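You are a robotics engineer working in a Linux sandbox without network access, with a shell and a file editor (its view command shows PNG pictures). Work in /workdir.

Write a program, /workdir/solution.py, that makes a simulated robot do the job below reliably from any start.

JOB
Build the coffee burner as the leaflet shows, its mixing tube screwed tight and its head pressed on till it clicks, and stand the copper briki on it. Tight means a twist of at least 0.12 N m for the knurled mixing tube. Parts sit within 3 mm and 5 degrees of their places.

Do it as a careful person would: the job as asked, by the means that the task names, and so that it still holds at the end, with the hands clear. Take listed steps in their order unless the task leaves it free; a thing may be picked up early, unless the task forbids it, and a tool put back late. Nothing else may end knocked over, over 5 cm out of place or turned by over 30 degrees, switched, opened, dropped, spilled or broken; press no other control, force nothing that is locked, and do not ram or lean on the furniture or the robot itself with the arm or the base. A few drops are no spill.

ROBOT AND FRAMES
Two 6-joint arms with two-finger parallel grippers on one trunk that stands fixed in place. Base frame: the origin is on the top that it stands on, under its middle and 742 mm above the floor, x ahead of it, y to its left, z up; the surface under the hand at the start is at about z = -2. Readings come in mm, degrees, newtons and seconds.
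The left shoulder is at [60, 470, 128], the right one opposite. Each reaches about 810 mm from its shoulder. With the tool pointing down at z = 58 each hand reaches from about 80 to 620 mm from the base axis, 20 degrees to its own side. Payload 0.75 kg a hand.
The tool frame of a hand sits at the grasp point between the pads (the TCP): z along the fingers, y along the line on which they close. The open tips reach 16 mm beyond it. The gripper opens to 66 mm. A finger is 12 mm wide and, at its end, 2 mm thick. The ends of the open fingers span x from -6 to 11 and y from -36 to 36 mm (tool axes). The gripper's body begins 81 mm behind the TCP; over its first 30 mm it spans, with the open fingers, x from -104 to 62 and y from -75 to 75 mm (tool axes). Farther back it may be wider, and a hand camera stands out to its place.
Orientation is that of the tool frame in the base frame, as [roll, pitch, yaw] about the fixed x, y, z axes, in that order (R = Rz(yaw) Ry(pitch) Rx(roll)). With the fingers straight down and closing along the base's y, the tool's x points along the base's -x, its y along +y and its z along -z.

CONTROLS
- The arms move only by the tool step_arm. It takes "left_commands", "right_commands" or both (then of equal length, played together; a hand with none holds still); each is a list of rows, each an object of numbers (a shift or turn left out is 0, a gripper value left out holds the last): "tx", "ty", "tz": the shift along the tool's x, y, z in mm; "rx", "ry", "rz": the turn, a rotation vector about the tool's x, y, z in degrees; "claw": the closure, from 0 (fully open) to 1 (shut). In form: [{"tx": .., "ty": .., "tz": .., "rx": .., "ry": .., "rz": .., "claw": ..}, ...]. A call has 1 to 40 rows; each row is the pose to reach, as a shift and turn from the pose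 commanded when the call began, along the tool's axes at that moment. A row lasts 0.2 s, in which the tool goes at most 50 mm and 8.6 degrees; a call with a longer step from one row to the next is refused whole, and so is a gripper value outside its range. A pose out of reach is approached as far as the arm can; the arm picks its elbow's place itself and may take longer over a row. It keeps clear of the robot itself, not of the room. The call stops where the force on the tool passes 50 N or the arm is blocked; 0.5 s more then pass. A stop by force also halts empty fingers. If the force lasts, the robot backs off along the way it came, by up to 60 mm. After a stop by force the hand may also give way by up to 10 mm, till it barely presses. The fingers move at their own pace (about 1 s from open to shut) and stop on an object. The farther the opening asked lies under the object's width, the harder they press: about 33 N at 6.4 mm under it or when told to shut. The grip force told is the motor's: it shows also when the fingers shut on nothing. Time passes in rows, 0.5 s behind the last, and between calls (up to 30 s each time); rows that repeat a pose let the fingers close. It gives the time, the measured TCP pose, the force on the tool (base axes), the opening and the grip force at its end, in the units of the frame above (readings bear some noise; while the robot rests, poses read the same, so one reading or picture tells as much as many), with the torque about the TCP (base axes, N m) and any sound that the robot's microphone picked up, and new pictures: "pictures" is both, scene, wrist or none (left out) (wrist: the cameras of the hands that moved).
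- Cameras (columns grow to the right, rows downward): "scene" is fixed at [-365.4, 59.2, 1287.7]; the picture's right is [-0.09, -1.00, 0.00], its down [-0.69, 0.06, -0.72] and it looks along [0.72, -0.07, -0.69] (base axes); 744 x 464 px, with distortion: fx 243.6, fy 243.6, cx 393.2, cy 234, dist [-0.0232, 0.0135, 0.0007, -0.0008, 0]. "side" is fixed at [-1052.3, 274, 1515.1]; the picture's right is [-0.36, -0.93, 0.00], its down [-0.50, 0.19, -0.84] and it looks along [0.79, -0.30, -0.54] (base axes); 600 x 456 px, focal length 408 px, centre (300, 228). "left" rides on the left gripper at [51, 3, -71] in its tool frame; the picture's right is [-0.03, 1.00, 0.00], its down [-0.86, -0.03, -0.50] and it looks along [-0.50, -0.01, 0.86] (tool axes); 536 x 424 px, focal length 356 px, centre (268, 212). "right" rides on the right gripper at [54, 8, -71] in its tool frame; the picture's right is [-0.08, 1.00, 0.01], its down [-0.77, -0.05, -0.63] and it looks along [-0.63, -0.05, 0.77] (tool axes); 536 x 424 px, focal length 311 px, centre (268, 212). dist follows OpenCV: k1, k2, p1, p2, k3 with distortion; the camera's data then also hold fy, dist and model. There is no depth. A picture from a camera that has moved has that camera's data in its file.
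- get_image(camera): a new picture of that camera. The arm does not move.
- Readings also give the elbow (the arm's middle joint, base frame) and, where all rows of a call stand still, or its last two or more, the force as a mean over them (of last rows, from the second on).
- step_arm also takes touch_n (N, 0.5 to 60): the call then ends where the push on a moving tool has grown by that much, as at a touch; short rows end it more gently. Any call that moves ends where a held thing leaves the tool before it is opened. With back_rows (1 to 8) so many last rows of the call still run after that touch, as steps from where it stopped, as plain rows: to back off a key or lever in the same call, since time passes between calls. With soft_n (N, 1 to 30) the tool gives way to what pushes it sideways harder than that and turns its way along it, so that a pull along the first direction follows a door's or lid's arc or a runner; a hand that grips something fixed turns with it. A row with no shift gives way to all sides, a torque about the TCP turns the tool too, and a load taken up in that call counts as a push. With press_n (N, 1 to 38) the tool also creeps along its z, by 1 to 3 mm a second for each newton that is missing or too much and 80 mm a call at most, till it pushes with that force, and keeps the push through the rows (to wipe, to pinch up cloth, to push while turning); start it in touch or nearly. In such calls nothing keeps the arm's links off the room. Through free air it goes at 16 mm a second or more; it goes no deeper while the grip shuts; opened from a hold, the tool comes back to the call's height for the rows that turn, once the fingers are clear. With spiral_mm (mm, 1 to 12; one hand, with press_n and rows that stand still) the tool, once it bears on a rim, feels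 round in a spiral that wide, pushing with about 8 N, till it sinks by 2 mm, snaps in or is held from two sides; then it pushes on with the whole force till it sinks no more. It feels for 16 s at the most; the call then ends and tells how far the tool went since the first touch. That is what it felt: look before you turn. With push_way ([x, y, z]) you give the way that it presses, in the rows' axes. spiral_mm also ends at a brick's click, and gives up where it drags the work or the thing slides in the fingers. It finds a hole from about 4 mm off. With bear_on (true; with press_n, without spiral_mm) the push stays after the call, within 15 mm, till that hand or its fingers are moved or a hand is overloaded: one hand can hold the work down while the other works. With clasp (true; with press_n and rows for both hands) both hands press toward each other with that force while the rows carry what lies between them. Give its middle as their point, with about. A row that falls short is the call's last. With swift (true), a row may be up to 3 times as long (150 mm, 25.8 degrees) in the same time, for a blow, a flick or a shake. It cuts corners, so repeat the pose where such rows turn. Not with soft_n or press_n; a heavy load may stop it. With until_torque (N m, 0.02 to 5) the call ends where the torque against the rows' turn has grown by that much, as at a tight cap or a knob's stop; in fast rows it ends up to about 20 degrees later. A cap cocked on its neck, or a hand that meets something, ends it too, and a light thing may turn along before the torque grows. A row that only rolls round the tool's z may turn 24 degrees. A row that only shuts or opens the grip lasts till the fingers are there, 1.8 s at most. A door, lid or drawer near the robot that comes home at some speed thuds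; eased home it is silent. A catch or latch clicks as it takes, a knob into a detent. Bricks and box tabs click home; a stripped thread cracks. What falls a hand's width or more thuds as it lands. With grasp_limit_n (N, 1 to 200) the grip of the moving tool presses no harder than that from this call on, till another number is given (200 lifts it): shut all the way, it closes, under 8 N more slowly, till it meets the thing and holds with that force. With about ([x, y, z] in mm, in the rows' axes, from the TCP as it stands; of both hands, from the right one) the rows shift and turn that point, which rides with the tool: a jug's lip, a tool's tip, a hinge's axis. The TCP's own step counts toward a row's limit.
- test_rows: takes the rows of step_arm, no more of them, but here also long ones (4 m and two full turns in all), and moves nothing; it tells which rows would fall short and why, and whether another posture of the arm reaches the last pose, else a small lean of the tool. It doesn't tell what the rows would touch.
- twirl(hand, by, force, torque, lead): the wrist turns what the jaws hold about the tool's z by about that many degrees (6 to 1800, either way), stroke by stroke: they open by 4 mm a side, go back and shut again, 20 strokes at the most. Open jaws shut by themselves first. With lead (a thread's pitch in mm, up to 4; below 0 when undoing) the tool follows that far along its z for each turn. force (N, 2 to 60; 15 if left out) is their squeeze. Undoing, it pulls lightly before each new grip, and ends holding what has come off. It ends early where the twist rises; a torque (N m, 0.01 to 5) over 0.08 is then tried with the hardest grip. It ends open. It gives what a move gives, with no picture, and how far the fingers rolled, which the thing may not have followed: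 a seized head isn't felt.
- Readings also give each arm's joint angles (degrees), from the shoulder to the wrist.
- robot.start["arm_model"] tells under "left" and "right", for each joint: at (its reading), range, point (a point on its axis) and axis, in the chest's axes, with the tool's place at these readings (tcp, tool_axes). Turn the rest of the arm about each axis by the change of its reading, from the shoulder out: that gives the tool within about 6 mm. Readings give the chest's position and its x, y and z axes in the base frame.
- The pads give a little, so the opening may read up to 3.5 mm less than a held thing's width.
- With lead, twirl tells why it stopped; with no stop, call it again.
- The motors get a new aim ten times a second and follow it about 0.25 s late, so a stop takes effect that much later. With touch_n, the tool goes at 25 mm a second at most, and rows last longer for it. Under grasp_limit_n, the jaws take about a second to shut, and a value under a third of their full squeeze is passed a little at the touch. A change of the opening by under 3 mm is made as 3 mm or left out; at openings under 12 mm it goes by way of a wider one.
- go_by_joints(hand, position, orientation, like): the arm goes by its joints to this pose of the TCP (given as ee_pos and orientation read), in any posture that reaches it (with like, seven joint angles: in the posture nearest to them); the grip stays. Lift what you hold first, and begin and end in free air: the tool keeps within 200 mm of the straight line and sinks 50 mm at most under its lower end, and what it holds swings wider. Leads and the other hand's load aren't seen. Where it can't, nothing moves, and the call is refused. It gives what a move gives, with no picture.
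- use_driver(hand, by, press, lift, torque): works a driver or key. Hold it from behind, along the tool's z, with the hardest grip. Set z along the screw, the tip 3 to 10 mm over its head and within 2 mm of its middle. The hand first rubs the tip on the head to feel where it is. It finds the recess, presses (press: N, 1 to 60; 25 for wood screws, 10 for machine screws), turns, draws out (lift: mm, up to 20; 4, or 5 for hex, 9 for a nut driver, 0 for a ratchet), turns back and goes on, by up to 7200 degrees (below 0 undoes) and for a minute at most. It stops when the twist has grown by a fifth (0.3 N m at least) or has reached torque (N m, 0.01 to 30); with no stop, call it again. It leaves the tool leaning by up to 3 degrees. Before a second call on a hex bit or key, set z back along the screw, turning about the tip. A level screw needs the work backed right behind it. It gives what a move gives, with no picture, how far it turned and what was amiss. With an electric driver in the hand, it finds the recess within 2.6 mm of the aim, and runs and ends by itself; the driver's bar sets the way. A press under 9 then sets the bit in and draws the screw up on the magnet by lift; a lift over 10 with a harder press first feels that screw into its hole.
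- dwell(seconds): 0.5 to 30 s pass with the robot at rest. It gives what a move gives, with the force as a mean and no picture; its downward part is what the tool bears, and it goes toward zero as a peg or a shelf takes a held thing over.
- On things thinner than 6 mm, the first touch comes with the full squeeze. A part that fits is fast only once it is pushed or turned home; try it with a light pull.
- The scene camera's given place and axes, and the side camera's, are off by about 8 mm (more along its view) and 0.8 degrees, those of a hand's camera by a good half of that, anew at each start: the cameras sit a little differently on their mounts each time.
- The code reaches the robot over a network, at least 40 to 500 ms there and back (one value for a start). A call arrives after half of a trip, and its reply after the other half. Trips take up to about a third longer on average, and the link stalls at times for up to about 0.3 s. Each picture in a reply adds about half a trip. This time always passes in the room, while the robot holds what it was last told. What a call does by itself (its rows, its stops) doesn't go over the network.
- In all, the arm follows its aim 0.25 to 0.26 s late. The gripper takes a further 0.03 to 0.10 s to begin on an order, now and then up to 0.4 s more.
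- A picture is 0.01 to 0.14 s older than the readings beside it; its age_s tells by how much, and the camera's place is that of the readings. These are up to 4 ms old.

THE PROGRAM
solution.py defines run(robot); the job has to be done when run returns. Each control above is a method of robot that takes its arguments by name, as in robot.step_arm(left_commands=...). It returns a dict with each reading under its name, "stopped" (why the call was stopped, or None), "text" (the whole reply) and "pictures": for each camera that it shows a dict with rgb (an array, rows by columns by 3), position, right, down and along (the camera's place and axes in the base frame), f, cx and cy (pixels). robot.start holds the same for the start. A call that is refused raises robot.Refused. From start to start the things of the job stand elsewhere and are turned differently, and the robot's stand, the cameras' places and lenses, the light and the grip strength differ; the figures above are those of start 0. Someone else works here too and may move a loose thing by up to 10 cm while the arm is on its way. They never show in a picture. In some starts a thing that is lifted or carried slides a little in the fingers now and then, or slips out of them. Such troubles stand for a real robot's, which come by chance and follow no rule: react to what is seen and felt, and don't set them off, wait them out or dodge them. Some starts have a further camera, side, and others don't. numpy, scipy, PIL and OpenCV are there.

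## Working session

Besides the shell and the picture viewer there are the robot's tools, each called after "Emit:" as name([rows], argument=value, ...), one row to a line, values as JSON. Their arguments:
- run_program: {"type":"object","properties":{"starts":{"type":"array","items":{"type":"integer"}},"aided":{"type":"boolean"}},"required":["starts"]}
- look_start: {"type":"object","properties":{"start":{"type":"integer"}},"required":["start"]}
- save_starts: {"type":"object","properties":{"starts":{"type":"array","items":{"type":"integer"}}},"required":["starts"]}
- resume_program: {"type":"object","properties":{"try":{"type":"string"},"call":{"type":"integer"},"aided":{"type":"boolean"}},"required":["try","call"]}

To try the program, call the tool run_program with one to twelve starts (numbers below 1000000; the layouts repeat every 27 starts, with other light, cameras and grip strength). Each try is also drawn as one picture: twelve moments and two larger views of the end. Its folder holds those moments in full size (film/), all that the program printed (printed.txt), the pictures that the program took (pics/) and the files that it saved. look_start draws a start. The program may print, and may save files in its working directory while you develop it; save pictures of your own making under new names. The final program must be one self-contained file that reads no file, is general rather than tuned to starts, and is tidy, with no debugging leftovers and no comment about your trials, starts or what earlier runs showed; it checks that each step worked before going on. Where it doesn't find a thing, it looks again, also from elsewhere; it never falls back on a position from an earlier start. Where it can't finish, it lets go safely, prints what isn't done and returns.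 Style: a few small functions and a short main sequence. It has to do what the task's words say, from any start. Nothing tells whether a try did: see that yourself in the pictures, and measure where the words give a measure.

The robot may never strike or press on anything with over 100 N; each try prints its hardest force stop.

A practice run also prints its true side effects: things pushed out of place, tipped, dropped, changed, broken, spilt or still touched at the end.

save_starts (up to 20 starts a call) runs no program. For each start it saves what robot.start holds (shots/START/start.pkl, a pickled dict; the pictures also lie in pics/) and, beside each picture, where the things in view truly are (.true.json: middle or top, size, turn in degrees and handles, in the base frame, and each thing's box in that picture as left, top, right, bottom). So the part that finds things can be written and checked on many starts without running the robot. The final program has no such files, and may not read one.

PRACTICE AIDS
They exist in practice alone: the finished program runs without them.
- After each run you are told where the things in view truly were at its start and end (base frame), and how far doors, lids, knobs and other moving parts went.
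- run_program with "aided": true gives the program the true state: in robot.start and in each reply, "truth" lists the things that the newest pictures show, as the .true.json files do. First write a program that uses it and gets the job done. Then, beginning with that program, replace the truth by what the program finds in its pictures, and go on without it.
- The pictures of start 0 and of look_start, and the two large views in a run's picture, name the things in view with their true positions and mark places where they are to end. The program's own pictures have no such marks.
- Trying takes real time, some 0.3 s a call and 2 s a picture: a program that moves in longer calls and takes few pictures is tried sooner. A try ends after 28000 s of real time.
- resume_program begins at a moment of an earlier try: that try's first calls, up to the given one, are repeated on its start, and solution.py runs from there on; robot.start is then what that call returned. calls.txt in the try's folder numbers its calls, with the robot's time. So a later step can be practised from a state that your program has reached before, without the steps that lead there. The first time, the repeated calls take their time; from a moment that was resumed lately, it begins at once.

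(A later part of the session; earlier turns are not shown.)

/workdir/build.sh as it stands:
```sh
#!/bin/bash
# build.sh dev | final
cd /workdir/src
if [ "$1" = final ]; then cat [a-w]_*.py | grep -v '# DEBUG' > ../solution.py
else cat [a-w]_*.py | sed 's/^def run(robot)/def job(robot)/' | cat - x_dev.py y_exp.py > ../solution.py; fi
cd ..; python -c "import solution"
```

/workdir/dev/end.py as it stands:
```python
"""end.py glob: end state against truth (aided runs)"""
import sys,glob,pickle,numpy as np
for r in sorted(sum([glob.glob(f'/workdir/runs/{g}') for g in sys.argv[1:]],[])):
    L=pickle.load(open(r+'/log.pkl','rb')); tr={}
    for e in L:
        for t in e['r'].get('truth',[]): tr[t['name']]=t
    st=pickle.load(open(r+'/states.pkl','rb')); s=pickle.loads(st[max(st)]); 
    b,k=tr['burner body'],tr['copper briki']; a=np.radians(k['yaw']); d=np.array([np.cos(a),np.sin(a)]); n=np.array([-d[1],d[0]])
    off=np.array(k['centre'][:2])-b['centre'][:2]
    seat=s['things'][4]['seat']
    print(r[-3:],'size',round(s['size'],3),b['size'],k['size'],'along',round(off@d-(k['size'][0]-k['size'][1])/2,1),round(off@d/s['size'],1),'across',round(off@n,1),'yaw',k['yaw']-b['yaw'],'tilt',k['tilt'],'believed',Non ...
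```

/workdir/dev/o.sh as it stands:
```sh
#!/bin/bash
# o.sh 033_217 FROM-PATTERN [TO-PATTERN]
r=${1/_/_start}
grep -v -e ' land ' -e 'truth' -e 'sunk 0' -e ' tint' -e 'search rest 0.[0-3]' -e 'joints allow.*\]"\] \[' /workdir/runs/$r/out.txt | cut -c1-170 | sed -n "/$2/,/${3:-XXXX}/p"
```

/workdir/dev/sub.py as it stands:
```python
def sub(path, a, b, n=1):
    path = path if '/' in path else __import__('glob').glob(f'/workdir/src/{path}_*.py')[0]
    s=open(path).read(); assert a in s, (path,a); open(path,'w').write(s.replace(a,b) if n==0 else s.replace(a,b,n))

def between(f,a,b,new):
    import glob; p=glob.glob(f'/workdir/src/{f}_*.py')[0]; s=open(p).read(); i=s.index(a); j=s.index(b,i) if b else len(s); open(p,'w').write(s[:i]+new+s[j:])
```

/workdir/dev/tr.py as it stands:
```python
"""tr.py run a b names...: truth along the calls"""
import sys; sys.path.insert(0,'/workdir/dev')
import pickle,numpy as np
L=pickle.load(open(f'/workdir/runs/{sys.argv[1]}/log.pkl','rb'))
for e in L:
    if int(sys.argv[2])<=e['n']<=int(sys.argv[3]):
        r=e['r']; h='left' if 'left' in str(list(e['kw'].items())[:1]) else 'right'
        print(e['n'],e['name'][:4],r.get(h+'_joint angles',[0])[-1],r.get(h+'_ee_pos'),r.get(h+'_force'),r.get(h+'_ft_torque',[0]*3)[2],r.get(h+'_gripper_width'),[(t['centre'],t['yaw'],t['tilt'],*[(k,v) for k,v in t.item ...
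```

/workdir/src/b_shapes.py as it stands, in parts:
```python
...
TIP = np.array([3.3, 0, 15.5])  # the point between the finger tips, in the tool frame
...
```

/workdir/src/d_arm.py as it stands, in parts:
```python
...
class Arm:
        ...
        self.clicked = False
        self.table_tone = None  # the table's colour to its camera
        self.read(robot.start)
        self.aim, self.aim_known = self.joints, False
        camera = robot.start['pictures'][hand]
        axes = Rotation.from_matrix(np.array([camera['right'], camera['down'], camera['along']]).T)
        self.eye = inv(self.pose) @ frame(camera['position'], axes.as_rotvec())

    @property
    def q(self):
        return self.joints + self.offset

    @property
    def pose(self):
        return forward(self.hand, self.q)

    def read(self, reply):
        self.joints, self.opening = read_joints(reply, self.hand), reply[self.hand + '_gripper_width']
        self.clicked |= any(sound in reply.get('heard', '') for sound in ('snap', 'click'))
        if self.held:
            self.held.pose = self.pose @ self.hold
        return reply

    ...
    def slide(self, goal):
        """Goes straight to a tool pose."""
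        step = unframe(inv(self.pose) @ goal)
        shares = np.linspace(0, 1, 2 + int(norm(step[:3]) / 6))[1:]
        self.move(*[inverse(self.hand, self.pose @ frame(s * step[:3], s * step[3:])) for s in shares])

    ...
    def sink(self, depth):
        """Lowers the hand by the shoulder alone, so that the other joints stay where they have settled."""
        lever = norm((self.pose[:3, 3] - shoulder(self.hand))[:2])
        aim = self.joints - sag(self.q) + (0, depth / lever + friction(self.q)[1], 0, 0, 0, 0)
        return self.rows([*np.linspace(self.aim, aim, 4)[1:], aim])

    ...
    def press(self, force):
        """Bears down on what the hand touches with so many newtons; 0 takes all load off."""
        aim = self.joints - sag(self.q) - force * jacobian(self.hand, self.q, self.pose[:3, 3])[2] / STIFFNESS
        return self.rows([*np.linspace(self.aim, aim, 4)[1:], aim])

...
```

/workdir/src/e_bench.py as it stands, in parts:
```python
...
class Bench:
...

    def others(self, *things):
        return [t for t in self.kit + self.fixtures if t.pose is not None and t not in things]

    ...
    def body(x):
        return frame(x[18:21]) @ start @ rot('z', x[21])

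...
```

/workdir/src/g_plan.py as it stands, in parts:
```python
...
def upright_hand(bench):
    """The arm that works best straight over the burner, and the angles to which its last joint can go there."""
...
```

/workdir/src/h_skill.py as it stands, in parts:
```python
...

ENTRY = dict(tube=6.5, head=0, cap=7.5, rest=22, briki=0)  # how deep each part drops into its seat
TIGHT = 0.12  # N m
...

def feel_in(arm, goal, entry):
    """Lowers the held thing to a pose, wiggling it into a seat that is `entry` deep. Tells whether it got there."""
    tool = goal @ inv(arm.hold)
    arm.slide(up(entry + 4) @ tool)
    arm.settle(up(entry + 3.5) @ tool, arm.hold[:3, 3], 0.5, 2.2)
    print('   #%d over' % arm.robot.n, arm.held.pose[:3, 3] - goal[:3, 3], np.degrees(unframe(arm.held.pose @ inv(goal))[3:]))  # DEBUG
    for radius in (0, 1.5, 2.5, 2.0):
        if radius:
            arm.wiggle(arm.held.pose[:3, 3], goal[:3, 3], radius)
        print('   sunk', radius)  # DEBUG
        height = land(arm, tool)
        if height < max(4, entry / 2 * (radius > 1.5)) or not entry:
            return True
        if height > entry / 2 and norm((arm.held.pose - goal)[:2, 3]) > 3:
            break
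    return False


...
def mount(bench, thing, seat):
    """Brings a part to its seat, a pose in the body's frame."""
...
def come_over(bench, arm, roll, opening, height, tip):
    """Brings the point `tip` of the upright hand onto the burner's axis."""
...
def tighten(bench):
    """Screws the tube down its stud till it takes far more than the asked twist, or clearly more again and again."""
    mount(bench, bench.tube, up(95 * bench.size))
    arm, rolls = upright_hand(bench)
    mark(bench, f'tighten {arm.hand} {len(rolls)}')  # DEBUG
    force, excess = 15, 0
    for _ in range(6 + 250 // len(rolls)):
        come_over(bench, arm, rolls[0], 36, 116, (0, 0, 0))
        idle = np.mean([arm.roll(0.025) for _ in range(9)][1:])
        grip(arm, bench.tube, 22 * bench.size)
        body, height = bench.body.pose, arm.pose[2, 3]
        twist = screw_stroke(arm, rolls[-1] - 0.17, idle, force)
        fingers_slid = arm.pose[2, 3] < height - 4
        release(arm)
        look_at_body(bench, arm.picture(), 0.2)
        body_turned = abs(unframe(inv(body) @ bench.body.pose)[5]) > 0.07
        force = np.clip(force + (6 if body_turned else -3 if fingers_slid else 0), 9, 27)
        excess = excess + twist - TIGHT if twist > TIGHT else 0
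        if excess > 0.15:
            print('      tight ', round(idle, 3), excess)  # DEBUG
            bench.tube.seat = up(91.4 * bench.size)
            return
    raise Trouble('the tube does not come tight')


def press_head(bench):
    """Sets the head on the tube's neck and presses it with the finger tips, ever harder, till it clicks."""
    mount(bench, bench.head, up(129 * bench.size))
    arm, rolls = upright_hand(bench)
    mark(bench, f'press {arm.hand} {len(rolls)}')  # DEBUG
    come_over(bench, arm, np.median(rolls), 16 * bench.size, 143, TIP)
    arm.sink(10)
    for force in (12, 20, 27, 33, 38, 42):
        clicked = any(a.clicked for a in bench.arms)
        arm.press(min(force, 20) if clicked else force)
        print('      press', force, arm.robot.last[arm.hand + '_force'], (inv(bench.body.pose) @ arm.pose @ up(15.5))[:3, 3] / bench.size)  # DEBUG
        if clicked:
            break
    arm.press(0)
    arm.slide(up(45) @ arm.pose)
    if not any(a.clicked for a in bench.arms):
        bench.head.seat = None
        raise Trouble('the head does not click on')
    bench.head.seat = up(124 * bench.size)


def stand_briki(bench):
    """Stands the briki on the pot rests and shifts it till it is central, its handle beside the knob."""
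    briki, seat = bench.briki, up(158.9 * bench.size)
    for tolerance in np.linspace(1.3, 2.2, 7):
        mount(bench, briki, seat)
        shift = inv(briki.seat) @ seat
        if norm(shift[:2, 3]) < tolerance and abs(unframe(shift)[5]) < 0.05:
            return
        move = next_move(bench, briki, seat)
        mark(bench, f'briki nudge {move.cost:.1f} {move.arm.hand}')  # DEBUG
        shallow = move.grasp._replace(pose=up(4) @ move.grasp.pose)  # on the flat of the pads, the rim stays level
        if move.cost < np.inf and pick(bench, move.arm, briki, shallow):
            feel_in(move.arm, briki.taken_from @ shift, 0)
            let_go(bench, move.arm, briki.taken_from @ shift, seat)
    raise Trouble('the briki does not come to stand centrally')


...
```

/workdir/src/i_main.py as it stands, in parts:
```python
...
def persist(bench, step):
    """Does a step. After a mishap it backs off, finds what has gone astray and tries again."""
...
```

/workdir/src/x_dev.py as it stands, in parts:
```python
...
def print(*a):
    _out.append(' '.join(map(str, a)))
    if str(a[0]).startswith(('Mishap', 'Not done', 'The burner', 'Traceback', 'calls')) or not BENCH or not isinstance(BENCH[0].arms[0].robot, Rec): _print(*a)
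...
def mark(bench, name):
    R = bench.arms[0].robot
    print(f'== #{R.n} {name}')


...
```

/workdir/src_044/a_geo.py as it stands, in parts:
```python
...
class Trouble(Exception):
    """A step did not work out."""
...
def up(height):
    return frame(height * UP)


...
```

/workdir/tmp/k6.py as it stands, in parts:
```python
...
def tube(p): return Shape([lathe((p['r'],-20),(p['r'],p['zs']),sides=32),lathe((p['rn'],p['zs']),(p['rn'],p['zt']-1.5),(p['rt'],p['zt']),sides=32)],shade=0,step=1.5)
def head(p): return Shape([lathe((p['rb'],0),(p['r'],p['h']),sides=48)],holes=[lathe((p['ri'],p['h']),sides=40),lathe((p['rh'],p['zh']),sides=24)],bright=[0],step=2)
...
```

```bash
cd /workdir && python - <<'E'
import sys; sys.path.insert(0,'dev')
from sub import *
sub('h',"ENTRY = dict(tube=6.5, head=0,","ENTRY = dict(tube=6.5, head=3,")
sub('h','''def feel_in(arm, goal, entry):''','''def gives_way(arm, force):
    """Tells whether the held thing goes deeper under a push, as it does not while it stands on a rim."""
    height = arm.pose[2, 3]
    arm.press(force)
    sunk = height - arm.pose[2, 3]
    print('      #%d gives' % arm.robot.n, force, round(sunk, 1))  # DEBUG
    arm.press(0)
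    return sunk > 1.3 or arm.clicked


def feel_in(arm, goal, entry):''')
sub('h','''        if height < max(4, entry / 2 * (radius > 1.5)) or not entry:
            return True
        if height > entry / 2 and''','''        deep = height < max(4, entry / 2 * (radius > 1.5)) or not entry
        if gives_way(arm, 21 + 2 * radius) if arm.held.kind == 'head' else deep:
            return True
        if height > entry / 2 and''')
between('h','def press_head(bench):','def stand_briki','''def press_head(bench):
    """Starts the head on the tube's neck and presses it with the finger tips, ever harder, till it has clicked."""
    if not bench.clicked:
        mount(bench, bench.head, up(127.5 * bench.size))
    arm, rolls = upright_hand(bench)
    mark(bench, f'press {arm.hand} {len(rolls)}')  # DEBUG
    come_over(bench, arm, np.median(rolls), 16 * bench.size, 143, TIP)
    arm.sink(10)
    for force in (12, 20, 27, 33, 38, 42):
        home = bench.clicked
        arm.press(20 if home else force)
        print('      press', force, arm.robot.last[arm.hand + '_force'], (inv(bench.body.pose) @ arm.pose @ up(15.5))[:3, 3] / bench.size)  # DEBUG
        if home:
            break
    arm.press(0)
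    arm.slide(up(45) @ arm.pose)
    if not bench.clicked:
        bench.head.seat = None
        raise Trouble('the head does not click on')
    bench.head.seat = up(124 * bench.size)


''')
sub('e','''    def others(self, *things):''','''    @property
    def clicked(self):
        return any(arm.clicked for arm in self.arms)

    def others(self, *things):''')
sub('h','''            bench.tube.seat = up(91.4 * bench.size)
            return
''','''            bench.tube.seat = up(91.4 * bench.size)
            return
''')
sub('d',"""        self.clicked |= any(sound in reply.get('heard', '') for sound in ('snap', 'click'))""","""        self.clicked |= any(sound in reply.get('heard', '') for sound in ('snap', 'click'))""")
E
cat > src/y_exp.py <<'E'
RESUME = ('045_start279', 357)
MAX_MISHAPS = 6
INJECT = {}
def experiment(bench):
    persist(bench, press_head)
    persist(bench, lambda b: mount(b, b.cap, up(131.5 * b.size)))
E
./build.sh
```

```text
(no output)
```

Emit:
resume_program(try="045_start279", call=357, aided=true)

```text
start 279: the program ran to its end; ended at 828 s after 59 calls; force stops 0; side effects: none; picture: runs/048_start279/film.png
truly, at the start (base frame, mm): burner body middle [254.0, 60.0, 49.0], turned 29.0 degrees; flame cap middle [117.0, 201.0, -1.0], turned 123.0 degrees; pot rest middle [321.0, -166.0, 32.0], turned -175.0 degrees; pot rest middle [324.0, -201.0, 32.0], turned -175.0 degrees; pot rest middle [327.0, -237.0, 32.0], turned -175.0 degrees; pot rest middle [330.0, -273.0, 32.0], turned -175.0 degrees; copper briki middle [166.0, -189.0, 37.0], turned 13.0 degrees; knurled mixing tube middle [88.0, 26.0, 4.0], turned -73.0 degrees; burner head middle [-3.0, 192.0, 1.0], turned -151.0 degrees; pot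 rest rack middle [311.0, -221.0, 4.0], turned -175.0 degrees; leaflet middle [513.0, -70.0, 132.0], turned -95.0 degrees; ouzo glass middle [556.0, -545.0, 42.0], turned -125.0 degrees
truly, at the end (base frame, mm): burner body middle [254.0, 62.0, 49.0], turned 30.0 degrees; flame cap middle [254.0, 62.0, 133.0], turned 18.0 degrees; pot rest middle [321.0, -166.0, 32.0], turned -175.0 degrees; pot rest middle [324.0, -201.0, 32.0], turned -175.0 degrees; pot rest middle [327.0, -237.0, 32.0], turned -175.0 degrees; pot rest middle [330.0, -273.0, 32.0], turned -175.0 degrees; copper briki middle [166.0, -189.0, 37.0], turned 13.0 degrees; knurled mixing tube middle [254.0, 62.0, 105.0], turned 131.0 degrees; burner head middle [254.0, 62.0, 125.0], turned -106.0 degrees; leaflet middle [513.0, -70.0, 132.0], turned -95.0 degrees; pot rest rack middle [311.0, -221.0, 4.0], turned -175.0 degrees; ouzo glass middle [556.0, -545.0, 42.0], turned -125.0 degrees
calls 416 cpu 2
```

```bash
cd /workdir && cut -c1-140 runs/048_start279/out.txt | head -40; dev/o.sh 045_274 'rest slipped' | cut -c1-110 | head -70
```

```text
== #357 head cost 3.3 left lean 1 w 40.3 to [258.01  62.13 119.73]
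   #359 in hand head 0.42 [ 0.53 -0.72  0.47] [-0.71 -0.48 -0.06]
   #359 look body 0.83 [-0.32 -0.16 -0.37] [ 0.05 -0.02 -0.06] 1
   #365 over [-0.36 -0.29  6.56] [-0.27 -0.17  0.05]
   sunk 0
      #366 land 3.7 [ 0.73 -1.06]
      #367 land 2.9 [ 0.85 -1.16]
      #368 land 2.5 [ 0.86 -1.15]
      #369 gives 21 2.2
   #375 look body 0.84 [0.21 0.19 0.19] [ 0.04 -0.03  0.1 ] 1
   #375 look head 0.63 [ 0.7  -0.93 -0.76] [-0.93 -0.85 -0.02] 1
   seat head [ 1.16  0.14 -0.76  0.27 -1.23 -0.02]
== #375 press left 31
   #378 look body 0.84 [-0.08 -0.13 -0.33] [ 0.    0.01 -0.04] 1
   #384 down [-0.22 -0.   -0.98  0.03  0.09 -0.28]
      press 12 [0.6, -0.5, 10.0] [ -0.31  -3.59 139.21]
      press 20 [3.2, -4.7, 16.3] [ -0.35  -3.73 139.06]
   #388 heard: snap
      press 27 [-0.4, 0.7, 19.6] [ -0.31  -3.73 134.64]
      press 33 [1.0, 0.8, 17.5] [ -0.35  -3.88 134.54]
== #391 cap cost 1.2 left lean 12 w 43.8 to [257.76  61.83 123.25]
   #394 look cap 0.98 [ 0.53 -0.89 -1.27] [0.01 0.01 0.  ] 1
   #401 down [ 0.56 -0.8  -0.74 -0.09  0.67 -0.05]
   #402 grip 42.6 -1.2
   #405 in hand cap 0.98 [-0.38 -0.   -0.16] [-0.03  0.08  0.05]
   #405 look body 0.87 [-0.38  0.02  0.29] [-0.04 -0.02  0.06] 1
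   #407 over [ 0.39  0.41 10.96] [-0.23 -0.19  0.31]
   sunk 0
      #408 land 6.5 [ 0.42 -0.23]
      #409 land 3.2 [ 0.2  -0.69]
      #410 land -0.0 [ 0.13 -0.27]
      #411 land -0.0 [ 0.13 -0.27]
   #416 look body 0.86 [ 0.45 -0.03  0.13] [-0.05 -0.01 -0.09] 1
   #416 look cap 0.93 [-0.14 -0.25 -0.93] [-0.04 -0.1  -0.  ] 0.88
   seat cap [ 0.14  0.25 -0.93  0.04  0.1   0.  ]
calls 416 cpu 2
Mishap: the rest slipped out of the fingers
   !! #492 ["right joints allow a turn about the tool's z of: [280.0, -60.0]", 'stopped in row 6 (right hand):
   search rack 0.7 [  84.33 -167.56   -5.75] [0. 0. 1.]
   search rest 0.72 [ 131.23 -191.66   28.44] [ 0. -0.  1.]
   search rest 0.79 [ 135.86 -188.33   -1.24] [0. 0. 1.]
== #533 rest cost 2.1 right lean 25 w 43.9 to [194.99  83.44  87.37]
   #538 look rest 0.76 [-0.99 -1.08 -0.18] [-0.05  0.04 -1.48] 1
   #544 down [-0.84 -0.19 -0.57 -0.17 -0.03  0.06]
   #545 grip 43.8 -0.1
   #550 in hand rest 0.92 [-0.54 -0.23  0.22] [-0.25  0.19  1.09]
   #550 look body 0.85 [0.09 0.63 0.16] [-0.06  0.07  0.09] 1
   #554 over [-0.45 -0.45 25.87] [-0.14  0.32  0.13]
   #565 look body 0.88 [-0.4  -0.64 -0.59] [-0.05  0.01 -0.1 ] 1
   #567 look rest 0.85 [-0.15  0.27  0.44] [-0.09 -0.4   0.33] 0.95
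   seat rest [ 0.31 -0.01  0.44 -0.31  0.27  0.33]
== #567 rest cost 2.0 right lean 25 w 43.9 to [265.18  64.08  86.92]
   #573 look rest 0.94 [-1.64 -2.54 -0.94] [ 0.01  0.01 -0.13] 1
   #577 down [-0.56  0.11 -0.44  0.19 -0.3   0.01]
   #578 grip 43.0 -0.9
Mishap: the rest slipped out of the fingers
   !! #579 ["right joints allow a turn about the tool's z of: [20.0, -130.0]", 'stopped in row 6 (right hand):
   search rack 0.68 [  85.29 -167.78   -5.75] [0. 0. 1.]
   search rest 0.54 [  40.05 -151.6    30.25] [0. 0. 1.]
   search rest 0.68 [  37.56 -144.49   -1.52] [-0. -0.  1.]
   search rest 0.55 [  71.99 -186.27   -3.68] [0. 1. 0.]
   search rest 0.68 [ 139.61 -217.57   -3.68] [0. 1. 0.]
   search rest 0.51 [  92.23 -149.24   -3.68] [0. 1. 0.]
   search rest 0.83 [  31.   -145.17   -1.09] [ 0.05 -0.09  1.  ]
== #620 rest cost 1.9 right lean 25 w 43.9 to [265.18  64.08  86.92]
   #623 look rest 0.75 [-0.44 -2.28 -0.02] [-0.9   0.91  0.26] 1
   #628 down [0.58 0.89 0.2  0.01 0.12 0.1 ]
   #629 grip 43.0 -0.9
   #633 in hand rest 0.74 [0.18 2.73 0.35] [ 1.62 -0.36  1.69]
   #633 look body 0.75 [0.15 0.62 0.23] [ 0.03  0.06 -0.16] 1
   #635 over [ 0.05  0.28 25.29] [-0.25 -0.14  0.29]
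   #648 look body 0.57 [-0.49 -0.42  0.18] [-0.06  0.04 -0.12] 1
   #648 look rest 0.91 [-0.48  0.92  0.89] [-0.4  -0.34  0.29] 0.61
   seat rest [ 0.03  1.04  0.89 -0.52 -0.1   0.29]
== #648 rest cost 1.5 right lean 12 w 43.9 to [174.99  13.73  87.31]
   #652 look rest 0.98 [-2.71 -3.18 -0.62] [ 0.04 -0.03  0.48] 0.61
   #656 down [-0.13  0.27 -0.96  0.04  0.05 -0.16]
   #657 grip 43.0 -0.9
   #660 in hand rest 0.94 [-0.02 -1.1   0.38] [-0.93 -0.14 -0.01]
   #660 look body 0.87 [ 0.75 -0.41 -0.31] [-0.04 -0.    0.06] 1
   #664 over [-0.1   0.14 26.12] [ 0.06  0.09 -0.18]
   #675 look body 0.91 [-0.44 -0.16 -0.15] [-0.09 -0.04 -0.06] 1
   #675 look rest 0.76 [ 0.03 -0.29  0.1 ] [ 0.15 -0.11 -0.04] 0.65
   seat rest [ 0.12  0.26  0.1  -0.08  0.17 -0.04]
== #675 rest cost 1.8 right lean 0 w 43.9 to [245.5   -6.5   86.88]
   #679 look rest 0.95 [-3.33 -3.42 -0.62] [-0.05 -0.04 -0.02] 0.9
   #684 down [-0.33  0.46 -0.05 -0.02 -0.01  0.02]
   #685 grip 43.0 -0.9
   #687 heard: thud
Mishap: the rest slipped out of the fingers
   !! #687 ["right joints allow a turn about the tool's z of: [300.0, -40.0]", 'heard: thud', 'stopped in row 
   search rest 0.67 [ 256.71 -257.55   -3.4 ] [-0.99 -0.    0.12]
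   search rest 0.47 [221.49 -32.74  90.73] [-0.37 -0.22 -0.9 ]
   search rest 0.5 [243.31   2.4   27.34] [-0.62 -0.14  0.77]
== #728 rest cost inf left lean 0 w 43.9 to [245.5   -6.5   86.88]
== #728 drag rest right [ 0.59  0.51 16.44] [28.28 28.28  0.  ]
   #732 look rest 0.83 [ 0.61 -3.34  0.64] [ 2.63 -0.2  -0.96] 1
   #737 down [ 0.04  0.45 -0.79 -0.18  0.31  0.25]
Mishap: no grasp suited the rest as it was
   search rest 0.44 [ 286.33 -250.46   -2.76] [-1.    0.01  0.08]
   search rest 0.88 [ 294.71 -253.58   -3.68] [ 0. -1.  0.]
== #788 rest cost 26.0 right lean 130 w 14.5 to [ 278.28 -178.28   -3.68]
   #792 look rest 0.82 [-4.78  3.58 -1.73] [-0.02 -0.06 -0.25] 1
   #797 down [ 0.51 -0.31 -0.81 -0.04  0.22  0.01]
   #799 grip 13.3 -1.2
   #803 in hand rest 0.75 [ 0.05  0.31 -3.68] [0.54 0.55 0.38]
```

```bash
cd /workdir && printf 'RESUME = None\nMAX_MISHAPS = 16\nINJECT = {}\n' > src/y_exp.py && ./build.sh && rm -f runs/0[0-2]*/log.pkl.bak; df -h /workdir | tail -1
```

```text
/dev/vda        252G   11G   71G  13% /
```

Emit:
run_program(starts=[280,281,282,283,284,285,286,287], aided=true)

```text
start 280: the program ran to its end; ended at 1286 s after 686 calls; force stops 0; side effects: none; picture: runs/049_start280/film.png
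truly, at the start (base frame, mm): burner body middle [238.0, 104.0, 45.0], turned 135.0 degrees; flame cap middle [-6.0, 282.0, -2.0], turned -109.0 degrees; pot rest middle [315.0, -204.0, 29.0], turned 168.0 degrees; pot rest middle [307.0, -237.0, 29.0], turned 168.0 degrees; pot rest middle [300.0, -270.0, 29.0], turned 167.0 degrees; pot rest middle [293.0, -304.0, 29.0], turned 168.0 degrees; copper briki middle [244.0, -104.0, 33.0], turned 14.0 degrees; knurled mixing tube middle [86.0, -24.0, 2.0], turned -56.0 degrees; burner head middle [75.0, 136.0, -1.0], turned -115.0 degrees; leaflet middle [500.0, 8.0, 130.0], turned -85.0 degrees; pot rest rack middle [290.0, -251.0, 2.0], turned 168.0 degrees
truly, at the end (base frame, mm): burner body middle [238.0, 104.0, 45.0], turned 134.0 degrees; flame cap middle [238.0, 104.0, 124.0], turned -174.0 degrees; pot rest middle [216.0, 128.0, 111.0], turned 134.0 degrees; pot rest middle [261.0, 126.0, 111.0], turned 44.0 degrees; pot rest middle [215.0, 81.0, 111.0], turned -136.0 degrees; pot rest middle [260.0, 80.0, 111.0], turned -46.0 degrees; copper briki middle [212.0, 131.0, 184.0], turned 134.0 degrees; knurled mixing tube middle [238.0, 104.0, 98.0], turned 113.0 degrees; burner head middle [238.0, 104.0, 117.0], turned -85.0 degrees; pot rest rack middle [287.0, -252.0, 2.0], turned 168.0 degrees; cappuccino cup middle [528.0, 487.0, 28.0], turned -123.0 degrees; ouzo glass middle [553.0, -488.0, 44.0], turned -90.0 degrees
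The burner is built and the briki is on it.
calls 686 cpu 68

start 281: the program ran to its end; ended at 944 s after 600 calls; force stops 0; side effects: none; picture: runs/049_start281/film.png
truly, at the start (base frame, mm): burner body middle [213.0, 19.0, 50.0], turned 29.0 degrees; flame cap middle [132.0, 262.0, 3.0], turned 70.0 degrees; pot rest middle [193.0, -193.0, 34.0], turned -55.0 degrees; pot rest middle [220.0, -173.0, 34.0], turned -54.0 degrees; pot rest middle [248.0, -153.0, 34.0], turned -54.0 degrees; pot rest middle [275.0, -134.0, 34.0], turned -54.0 degrees; copper briki middle [47.0, -230.0, 38.0], turned 88.0 degrees; knurled mixing tube middle [6.0, 248.0, 8.0], turned 160.0 degrees; burner head middle [214.0, 173.0, 4.0], turned 122.0 degrees; cappuccino cup middle [558.0, 545.0, 34.0], turned -135.0 degrees; pot rest rack middle [242.0, -174.0, 7.0], turned -54.0 degrees; leaflet middle [479.0, 76.0, 130.0], turned -100.0 degrees; ouzo glass middle [520.0, -509.0, 46.0], turned -91.0 degrees; wine jug middle [606.0, 830.0, 58.0], turned -46.0 degrees
truly, at the end (base frame, mm): burner body middle [210.0, 21.0, 50.0], turned 30.0 degrees; flame cap middle [210.0, 21.0, 129.0], turned -168.0 degrees; pot rest middle [182.0, 6.0, 115.0], turned -150.0 degrees; pot rest middle [195.0, 49.0, 115.0], turned 120.0 degrees; pot rest middle [227.0, -7.0, 115.0], turned -60.0 degrees; pot rest middle [237.0, 38.0, 115.0], turned 30.0 degrees; copper briki middle [242.0, 40.0, 188.0], turned 30.0 degrees; knurled mixing tube middle [210.0, 21.0, 102.0], turned -116.0 degrees; burner head middle [210.0, 21.0, 121.0], turned 78.0 degrees; ouzo glass middle [520.0, -509.0, 46.0], turned -91.0 degrees; pot rest rack middle [239.0, -177.0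, 7.0], turned -54.0 degrees; cappuccino cup middle [558.0, 545.0, 34.0], turned -135.0 degrees
The burner is built and the briki is on it.
calls 600 cpu 58

start 282: the program ran to its end; ended at 1264 s after 815 calls; force stops 0; side effects: none; picture: runs/049_start282/film.png
truly, at the start (base frame, mm): burner body middle [225.0, -105.0, 50.0], turned -170.0 degrees; flame cap middle [128.0, 55.0, -1.0], turned 128.0 degrees; pot rest middle [214.0, -429.0, 32.0], turned -89.0 degrees; pot rest middle [251.0, -428.0, 32.0], turned -89.0 degrees; pot rest middle [287.0, -427.0, 32.0], turned -89.0 degrees; pot rest middle [324.0, -426.0, 32.0], turned -89.0 degrees; copper briki middle [149.0, -258.0, 37.0], turned 175.0 degrees; knurled mixing tube middle [252.0, 43.0, 4.0], turned 19.0 degrees; burner head middle [157.0, 281.0, 0.0], turned 130.0 degrees; cappuccino cup middle [415.0, 467.0, 28.0], turned -105.0 degrees; pot rest rack middle [269.0, -442.0, 3.0], turned -89.0 degrees; ouzo glass middle [604.0, -484.0, 41.0], turned -56.0 degrees; wine jug middle [409.0, 791.0, 53.0], turned -30.0 degrees
truly, at the end (base frame, mm): burner body middle [223.0, -110.0, 50.0], turned -172.0 degrees; flame cap middle [223.0, -109.0, 135.0], turned 107.0 degrees; pot rest middle [217.0, -75.0, 120.0], turned 98.0 degrees; pot rest middle [188.0, -114.0, 120.0], turned -172.0 degrees; pot rest middle [229.0, -144.0, 120.0], turned -82.0 degrees; pot rest middle [257.0, -103.0, 120.0], turned 8.0 degrees; copper briki middle [183.0, -118.0, 199.0], turned -167.0 degrees; knurled mixing tube middle [223.0, -110.0, 107.0], turned 103.0 degrees; burner head middle [223.0, -110.0, 127.0], turned -39.0 degrees; pot rest rack middle [268.0, -443.0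, 3.0], turned -89.0 degrees; cappuccino cup middle [415.0, 467.0, 28.0], turned -105.0 degrees
Mishap: the tube is not seen where it should be
The burner is built and the briki is on it.
calls 815 cpu 85

start 283: the program ran to its end; ended at 1135 s after 705 calls; force stops 0; side effects: none; picture: runs/049_start283/film.png
truly, at the start (base frame, mm): burner body middle [222.0, 117.0, 52.0], turned 30.0 degrees; flame cap middle [126.0, 338.0, 1.0], turned 34.0 degrees; pot rest middle [351.0, -308.0, 34.0], turned -45.0 degrees; pot rest middle [377.0, -282.0, 34.0], turned -46.0 degrees; pot rest middle [403.0, -257.0, 34.0], turned -45.0 degrees; pot rest middle [429.0, -231.0, 34.0], turned -45.0 degrees; copper briki middle [158.0, -159.0, 39.0], turned 167.0 degrees; knurled mixing tube middle [186.0, -33.0, 6.0], turned -62.0 degrees; burner head middle [73.0, 58.0, 3.0], turned 20.0 degrees; cappuccino cup middle [376.0, 620.0, 29.0], turned -140.0 degrees; pot rest rack middle [400.0, -280.0, 6.0], turned -45.0 degrees; ouzo glass middle [605.0, -505.0, 45.0], turned -35.0 degrees; leaflet middle [447.0, 84.0, 136.0], turned -76.0 degrees
truly, at the end (base frame, mm): burner body middle [222.0, 117.0, 52.0], turned 30.0 degrees; flame cap middle [222.0, 117.0, 136.0], turned -85.0 degrees; pot rest middle [204.0, 147.0, 122.0], turned 120.0 degrees; pot rest middle [192.0, 99.0, 122.0], turned -150.0 degrees; pot rest middle [239.0, 87.0, 122.0], turned -60.0 degrees; pot rest middle [252.0, 134.0, 122.0], turned 30.0 degrees; copper briki middle [256.0, 137.0, 199.0], turned 30.0 degrees; knurled mixing tube middle [222.0, 117.0, 108.0], turned 117.0 degrees; burner head middle [222.0, 117.0, 128.0], turned 65.0 degrees; cappuccino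 cup middle [376.0, 620.0, 29.0], turned -140.0 degrees; pot rest rack middle [399.0, -282.0, 6.0], turned -45.0 degrees
Mishap: the briki is not seen where it should be
The burner is built and the briki is on it.
calls 705 cpu 82

start 284: the program ran to its end; ended at 1196 s after 751 calls; force stops 0; side effects: none; picture: runs/049_start284/film.png
truly, at the start (base frame, mm): burner body middle [290.0, -8.0, 49.0], turned -73.0 degrees; flame cap middle [261.0, 146.0, -2.0], turned 153.0 degrees; pot rest middle [51.0, -240.0, 32.0], turned -38.0 degrees; pot rest middle [73.0, -211.0, 32.0], turned -38.0 degrees; pot rest middle [96.0, -182.0, 32.0], turned -38.0 degrees; pot rest middle [118.0, -153.0, 32.0], turned -38.0 degrees; copper briki middle [242.0, -218.0, 36.0], turned 81.0 degrees; knurled mixing tube middle [27.0, 231.0, 3.0], turned 73.0 degrees; burner head middle [136.0, 53.0, -1.0], turned 14.0 degrees; cappuccino cup middle [568.0, 471.0, 26.0], turned -141.0 degrees; ouzo glass middle [604.0, -477.0, 44.0], turned -21.0 degrees; pot rest rack middle [96.0, -205.0, 3.0], turned -38.0 degrees; wine jug middle [516.0, 815.0, 50.0], turned -38.0 degrees
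truly, at the end (base frame, mm): burner body middle [290.0, -11.0, 49.0], turned -73.0 degrees; flame cap middle [290.0, -11.0, 135.0], turned 47.0 degrees; pot rest middle [279.0, 22.0, 120.0], turned 107.0 degrees; pot rest middle [256.0, -21.0, 120.0], turned -163.0 degrees; pot rest middle [300.0, -44.0, 120.0], turned -73.0 degrees; copper briki middle [302.0, -50.0, 199.0], turned -72.0 degrees; knurled mixing tube middle [290.0, -11.0, 106.0], turned 96.0 degrees; burner head middle [290.0, -11.0, 126.0], turned -13.0 degrees; pot rest rack middle [95.0, -210.0, 3.0], turned -38.0 degrees
Mishap: the tube is not seen where it should be
Mishap: the tube slipped out of the fingers
The burner is built and the briki is on it.
calls 751 cpu 98

start 285: the program ran to its end; ended at 1171 s after 675 calls; force stops 1, the hardest at 50 N; side effects: none; picture: runs/049_start285/film.png
truly, at the start (base frame, mm): burner body middle [178.0, -80.0, 51.0], turned 45.0 degrees; flame cap middle [-27.0, 216.0, 3.0], turned 117.0 degrees; pot rest middle [148.0, -231.0, 35.0], turned -117.0 degrees; pot rest middle [179.0, -247.0, 35.0], turned -117.0 degrees; pot rest middle [210.0, -263.0, 35.0], turned -117.0 degrees; pot rest middle [241.0, -279.0, 35.0], turned -117.0 degrees; copper briki middle [212.0, -432.0, 39.0], turned -129.0 degrees; knurled mixing tube middle [199.0, 86.0, 7.0], turned 162.0 degrees; burner head middle [14.0, 129.0, 4.0], turned -177.0 degrees; pot rest rack middle [188.0, -267.0, 7.0], turned -117.0 degrees; ouzo glass middle [433.0, -594.0, 51.0], turned -13.0 degrees; cappuccino cup middle [548.0, 396.0, 31.0], turned -92.0 degrees; leaflet middle [442.0, -189.0, 128.0], turned -100.0 degrees; olive pot lid middle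 [270.0, 874.0, 12.0], turned -97.0 degrees; wine jug middle [597.0, 683.0, 54.0], turned -47.0 degrees
truly, at the end (base frame, mm): burner body middle [181.0, -78.0, 51.0], turned 20.0 degrees; flame cap middle [181.0, -78.0, 133.0], turned -73.0 degrees; pot rest middle [214.0, -66.0, 119.0], turned 19.0 degrees; pot rest middle [193.0, -109.0, 119.0], turned -70.0 degrees; pot rest middle [149.0, -90.0, 119.0], turned -160.0 degrees; pot rest middle [171.0, -45.0, 119.0], turned 110.0 degrees; copper briki middle [219.0, -65.0, 195.0], turned 20.0 degrees; knurled mixing tube middle [181.0, -78.0, 106.0], turned -129.0 degrees; burner head middle [181.0, -78.0, 125.0], turned -54.0 degrees; ouzo glass middle [433.0, -594.0, 51.0], turned -13.0 degrees; pot rest rack middle [186.0, -271.0, 7.0], turned -117.0 degrees; leaflet middle [442.0, -189.0, 128.0], turned -100.0 degrees; cappuccino cup middle [548.0, 396.0, 31.0], turned -92.0 degrees
Mishap: the right arm fell short (stopped in row 4 (right hand): the force on the tool passed its limit at 50 N (the readings are from after the stop); the commanded pose is now the measured one)
The burner is built and the briki is on it.
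calls 675 cpu 62

start 286: the program ran to its end; ended at 968 s after 581 calls; force stops 0; side effects: none; picture: runs/049_start286/film.png
truly, at the start (base frame, mm): burner body middle [297.0, 37.0, 53.0], turned -48.0 degrees; flame cap middle [143.0, -2.0, -1.0], turned 93.0 degrees; pot rest middle [379.0, -212.0, 34.0], turned 101.0 degrees; pot rest middle [340.0, -220.0, 34.0], turned 101.0 degrees; pot rest middle [302.0, -227.0, 34.0], turned 101.0 degrees; pot rest middle [264.0, -235.0, 34.0], turned 101.0 degrees; copper briki middle [259.0, -80.0, 39.0], turned 0.0 degrees; knurled mixing tube middle [85.0, 306.0, 4.0], turned -1.0 degrees; burner head middle [159.0, 73.0, 0.0], turned -96.0 degrees; pot rest rack middle [318.0, -208.0, 3.0], turned 101.0 degrees; leaflet middle [515.0, 57.0, 123.0], turned -94.0 degrees; ouzo glass middle [616.0, -448.0, 46.0], turned -84.0 degrees
truly, at the end (base frame, mm): burner body middle [297.0, 38.0, 53.0], turned -49.0 degrees; flame cap middle [297.0, 38.0, 143.0], turned 105.0 degrees; pot rest middle [325.0, 62.0, 128.0], turned 41.0 degrees; pot rest middle [273.0, 66.0, 128.0], turned 131.0 degrees; pot rest middle [269.0, 13.0, 128.0], turned -139.0 degrees; pot rest middle [321.0, 10.0, 128.0], turned -49.0 degrees; copper briki middle [325.0, 4.0, 211.0], turned -48.0 degrees; knurled mixing tube middle [297.0, 38.0, 113.0], turned 41.0 degrees; burner head middle [297.0, 38.0, 134.0], turned -83.0 degrees; pot rest rack middle [315.0, -211.0, 3.0], turned 101.0 degrees
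The burner is built and the briki is on it.
calls 581 cpu 62

start 287: the program ran to its end; ended at 1489 s after 794 calls; force stops 0; side effects: none; picture: runs/049_start287/film.png
truly, at the start (base frame, mm): burner body middle [223.0, 36.0, 48.0], turned 31.0 degrees; flame cap middle [-12.0, 243.0, -3.0], turned -148.0 degrees; pot rest middle [163.0, -293.0, 30.0], turned -127.0 degrees; pot rest middle [193.0, -315.0, 30.0], turned -127.0 degrees; pot rest middle [222.0, -337.0, 30.0], turned -127.0 degrees; pot rest middle [251.0, -359.0, 30.0], turned -127.0 degrees; copper briki middle [132.0, -177.0, 35.0], turned 178.0 degrees; knurled mixing tube middle [121.0, 228.0, 2.0], turned 89.0 degrees; burner head middle [196.0, 404.0, -2.0], turned 95.0 degrees; leaflet middle [465.0, 52.0, 131.0], turned -90.0 degrees; pot rest rack middle [198.0, -337.0, 1.0], turned -127.0 degrees
truly, at the end (base frame, mm): burner body middle [222.0, 38.0, 48.0], turned 31.0 degrees; flame cap middle [223.0, 37.0, 133.0], turned 5.0 degrees; pot rest middle [252.0, 55.0, 118.0], turned 31.0 degrees; pot rest middle [204.0, 67.0, 118.0], turned 121.0 degrees; pot rest middle [192.0, 20.0, 118.0], turned -148.0 degrees; pot rest middle [240.0, 8.0, 118.0], turned -59.0 degrees; copper briki middle [258.0, 59.0, 197.0], turned 31.0 degrees; knurled mixing tube middle [222.0, 38.0, 105.0], turned -166.0 degrees; burner head middle [222.0, 38.0, 125.0], turned 173.0 degrees; pot rest rack middle [196.0, -340.0, 1.0], turned -126.0 degrees; cappuccino cup middle [440.0, 591.0, 23.0], turned -142.0 degrees
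Mishap: the rest slipped out of the fingers
The burner is built and the briki is on it.
calls 794 cpu 72
```

```bash
cd /workdir && python dev/end.py '049*' | cut -c1-4,58-130; grep -h gives runs/049*/out.txt | tr -s ' \n' ' '; echo; dev/o.sh 049_282 'briki cost' | cut -c1-120; echo; grep -B14 -A8 'fell short' runs/049_start285/out.txt | cut -c1-150; grep stroke runs/049_start285/out.txt
```

```text
280 along -0.5 39.4 across -0.1 yaw 0.0 tilt 0 believed [ 1.000e-01 -2.000e-0
281 long -0.8 39.6 across 0.5 yaw 0.0 tilt 0 believed [ -0.2   0.6 149.4] {'f
282 along -0.2 39.9 across -1.2 yaw 5.0 tilt 0 believed [ -0.6  -0.7 162.2] {
283 along -1.1 39.0 across 0.3 yaw 0.0 tilt 0 believed [  0.5  -0.  160.5] {'
284 along -0.2 39.9 across -0.6 yaw 1.0 tilt 0 believed [-2.000e-01 -1.000e-0
285 along 1.2 41.1 across -0.8 yaw 0.0 tilt 0 believed [  0.5  -0.2 155.5] {'
286 long 1.0 40.7 across -1.9 yaw 1.0 tilt 0 believed [ -0.   -1.2 171.6] {'f
287 along 0.7 40.9 across -0.5 yaw 0.0 tilt 0 believed [  0.   -0.2 161.7] {'
 #401 gives 21 6.5 #403 gives 21 5.8 #599 gives 21 4.5 #341 gives 21 4.3 #479 gives 21 6.8 #456 gives 21 2.4 #376 gives 21 5.9 #478 gives 21 5.0 
== #791 briki cost 1.4 right lean 0 w 53.1 to [ 220.38 -109.15  154.61]
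   #795 look briki 0.87 [0.36 0.55 0.47] [-0.09  0.35  0.17] 0.94
   #799 down [-0.12 -0.31  0.86  0.13 -0.14  0.08]
   #800 grip 51.0 -2.1
   #803 in hand briki 0.65 [0.68 0.16 1.2 ] [ 0.57 -1.22  2.27]
   #803 look body 0.93 [-0.12 -0.58 -0.6 ] [ 0.01 -0.01  0.02] 0.66
   #805 over [-0.49  0.22  3.73] [-0.17  0.25 -0.12]
   #813 look body 0.93 [-0.56 -0.15 -0.04] [-0.    0.01  0.21] 1
   #813 look briki 0.58 [ 0.48  0.83 -0.12] [-0.05  0.02  1.63] 0.95
   seat briki [-0.61 -0.74 -0.12  0.05 -0.03  1.63]
The burner is built and the briki is on it.
calls 815 cpu 85

   sunk 0
      #454 land 3.6 [ 0.52 -0.24]
      #455 land 3.1 [ 0.45 -0.11]
      #456 gives 21 2.4
   #462 look body 0.82 [ 0.53  1.52 -0.09] [ 0.06 -0.03 -0.03] 1
   #462 look head 0.7 [ 0.36 -1.34 -0.38] [-0.2  -0.19 -0.06] 1
   seat head [ 1.38 -0.07 -0.38  0.12 -0.25 -0.06]
== #462 press right 31
   #467 look body 0.84 [-0.05  0.3   0.  ] [-0.1  -0.05 -0.13] 1
   #473 down [-0.63  0.09 -0.3   0.    0.1  -0.01]
      press 12 [-0.1, 0.1, 10.8] [  2.12   3.2  138.29]
      press 20 [0.3, 2.5, 19.6] [  2.15   3.18 138.29]
      press 27 [-0.7, 1.3, 23.9] [  2.24   3.2  137.63]
   #478 heard: snap
Mishap: the right arm fell short (stopped in row 4 (right hand): the force on the tool passed its limit at 50 N (the readings are from after the stop)
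   !! #478 ["right joints allow a turn about the tool's z of: [170.0, -170.0]", 'heard: snap', 'stops so far: 1, the hardest at 50 N', 'stopped in row
== #480 press right 31
   #484 look body 0.85 [ 0.2  -0.34 -0.1 ] [-0.07 -0.06  0.02] 1
   #491 down [ 0.56 -0.34 -0.55 -0.16  0.11 -0.14]
      press 12 [1.0, 1.4, 19.2] [  2.29   2.85 133.86]
== #495 cap cost 1.8 left lean 25 w 42.6 to [187.11 -82.69 123.57]
   #500 look cap 0.98 [-0.49  0.01 -0.62] [ 0. -0.  0.] 1
   #506 down [-0.59  0.23  0.01 -0.13  0.23 -0.08]
      stroke 15 0.085 -0.035 [-2 -3 -4 -4 -3  0 -4 -1 -1 -1 -2 -1 -1  1  0 -6] 34 0 4.8
      stroke 15 0.064 -0.007 [-1  2 -1 -3  3 -2  0  4  2  0 -1  2 -2 -2 -4  0] 34 0 4.9
      stroke 15 0.07 -0.005 [-4 -4 -1  3  2  2  0 -1 -3 -1  2 -1 -4 -1 -1 -2] 34 0 4.7
      stroke 15 0.031 0.017 [ 4  2  5  1  2  0  0  0  5  3  0 -1 -1  3 -3  1] 34 0 4.5
      stroke 15 0.062 0.123 [10 18 20 19 21 25 19 23 17 18 22 18 26 13 20 21] 31 14 5.2
      stroke 21 0.065 0.259 [ 5 24 26 28 30 24 28 26 26 24 26 26 30 22 28 22] 19 14 4.8
```

```bash
cd /workdir && ls runs/049_start282; python dev/tr.py 049_start282 795 814 "copper briki" | cut -c1-4,60-130 | awk '{print $1, $(NF-1), $NF}' | tr '\n' ';'; python dev/ms.py 049_282:795,803,813; cat dev/ms.py | head -30
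```

```text
calls.txt
film
film.png
fits.pkl
log.pkl
out.txt
pics
printed.txt
solution.py
states.pkl
795 795 0)];796 175.0, 0)];797 175.0, 0)];798 175.0, 0)];799 175.0, 0)];800 177.0, 1)];801 177.0, 1)];802 -170.0, 1)];803 0, 1)];804 -172.0, 0)];805 -172.0, 0)];806 -167.0, 0)];807 -167.0, 0)];808 -167.0, 0)];809 -167.0, 0)];810 -167.0, 0)];811 -167.0, 0)];812 -167.0, 0)];813 0, 0)];814 -167.0, 0)];"""ms.py run:n[,n..] ... [-c]: montage of fits across runs"""
import sys; sys.path.insert(0,'/workdir/dev')
from sh import *
import glob
a=[x for x in sys.argv[1:] if x[0]!='-']; crop='-c' in sys.argv; raw='-r' in sys.argv
N=sum(len(x.split(':')[1].split(',')) for x in a); cols=2 if N in(1,2,4) else 3 if N<=9 else 4 if N<=16 else 6; ims=[]; W=1200
for x in a:
    run,ns=x.split(':'); run=run.replace('_','_start') if 'start' not in run else run
    L=pickle.load(open(f'/workdir/runs/{run}/log.pkl','rb')); F=pickle.load(open(f'/workdir/runs/{run}/fits.pkl','rb')); SH={}
    for n in map(int,ns.split(',')):
        e=[e for e in L if e['n']==n and e['r']['pictures']][0]; p=list(e['r']['pictures'].values())[0]; it=[]; txt=''; rgb=cv2.imdecode(p['rgb'],1); free=None
        for f in {(f['n'],f['kind']):f for f in F}.values():
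            if f['n']==n and not raw:
                if f['size'] not in SH: SH[f['size']]=dict(S.make_shapes(f['size']),mast=S.MAST,pedestal=S.PEDESTAL,leaflet=S.LEAFLET)
                sh=SH[f['size']]; b=S.inv(f['cam']); it.append((sh[f['kind']],b@f['pose'],[(sh[k],b@T) for k,T in f['others']])); txt+=' %s %.2f'%(f['kind'],f['score'])
                class P: pass
                q=P(); q.opening=f['opening']; q.arm=P(); q.arm.eye=f['eye']; q.f=p['f']; q.centre=np.array([267.5,211.5]); q.project=lambda x:S.Picture.project(q,x); q.without=lambda x:S.Picture.without(q,x); q.free=np.ones(rgb.shape[:2],np.uint8); S.Picture.mask_fingers(q); free=q.free
        im=draw(rgb,it,p['f'],crop=crop,free=free); k=W/cols/max(im.shape[:2]); im=cv2.resize(im,None,fx=k,fy=k,interpolation=cv2.INTER_AREA)
        cv2.putText(im,'%s#%d'%(run.split('start')[1],n)+txt,(3,14),0,.5,(0,255,0),1); ims.append(im)
show('a.png',ims,min(cols,len(ims)))
```

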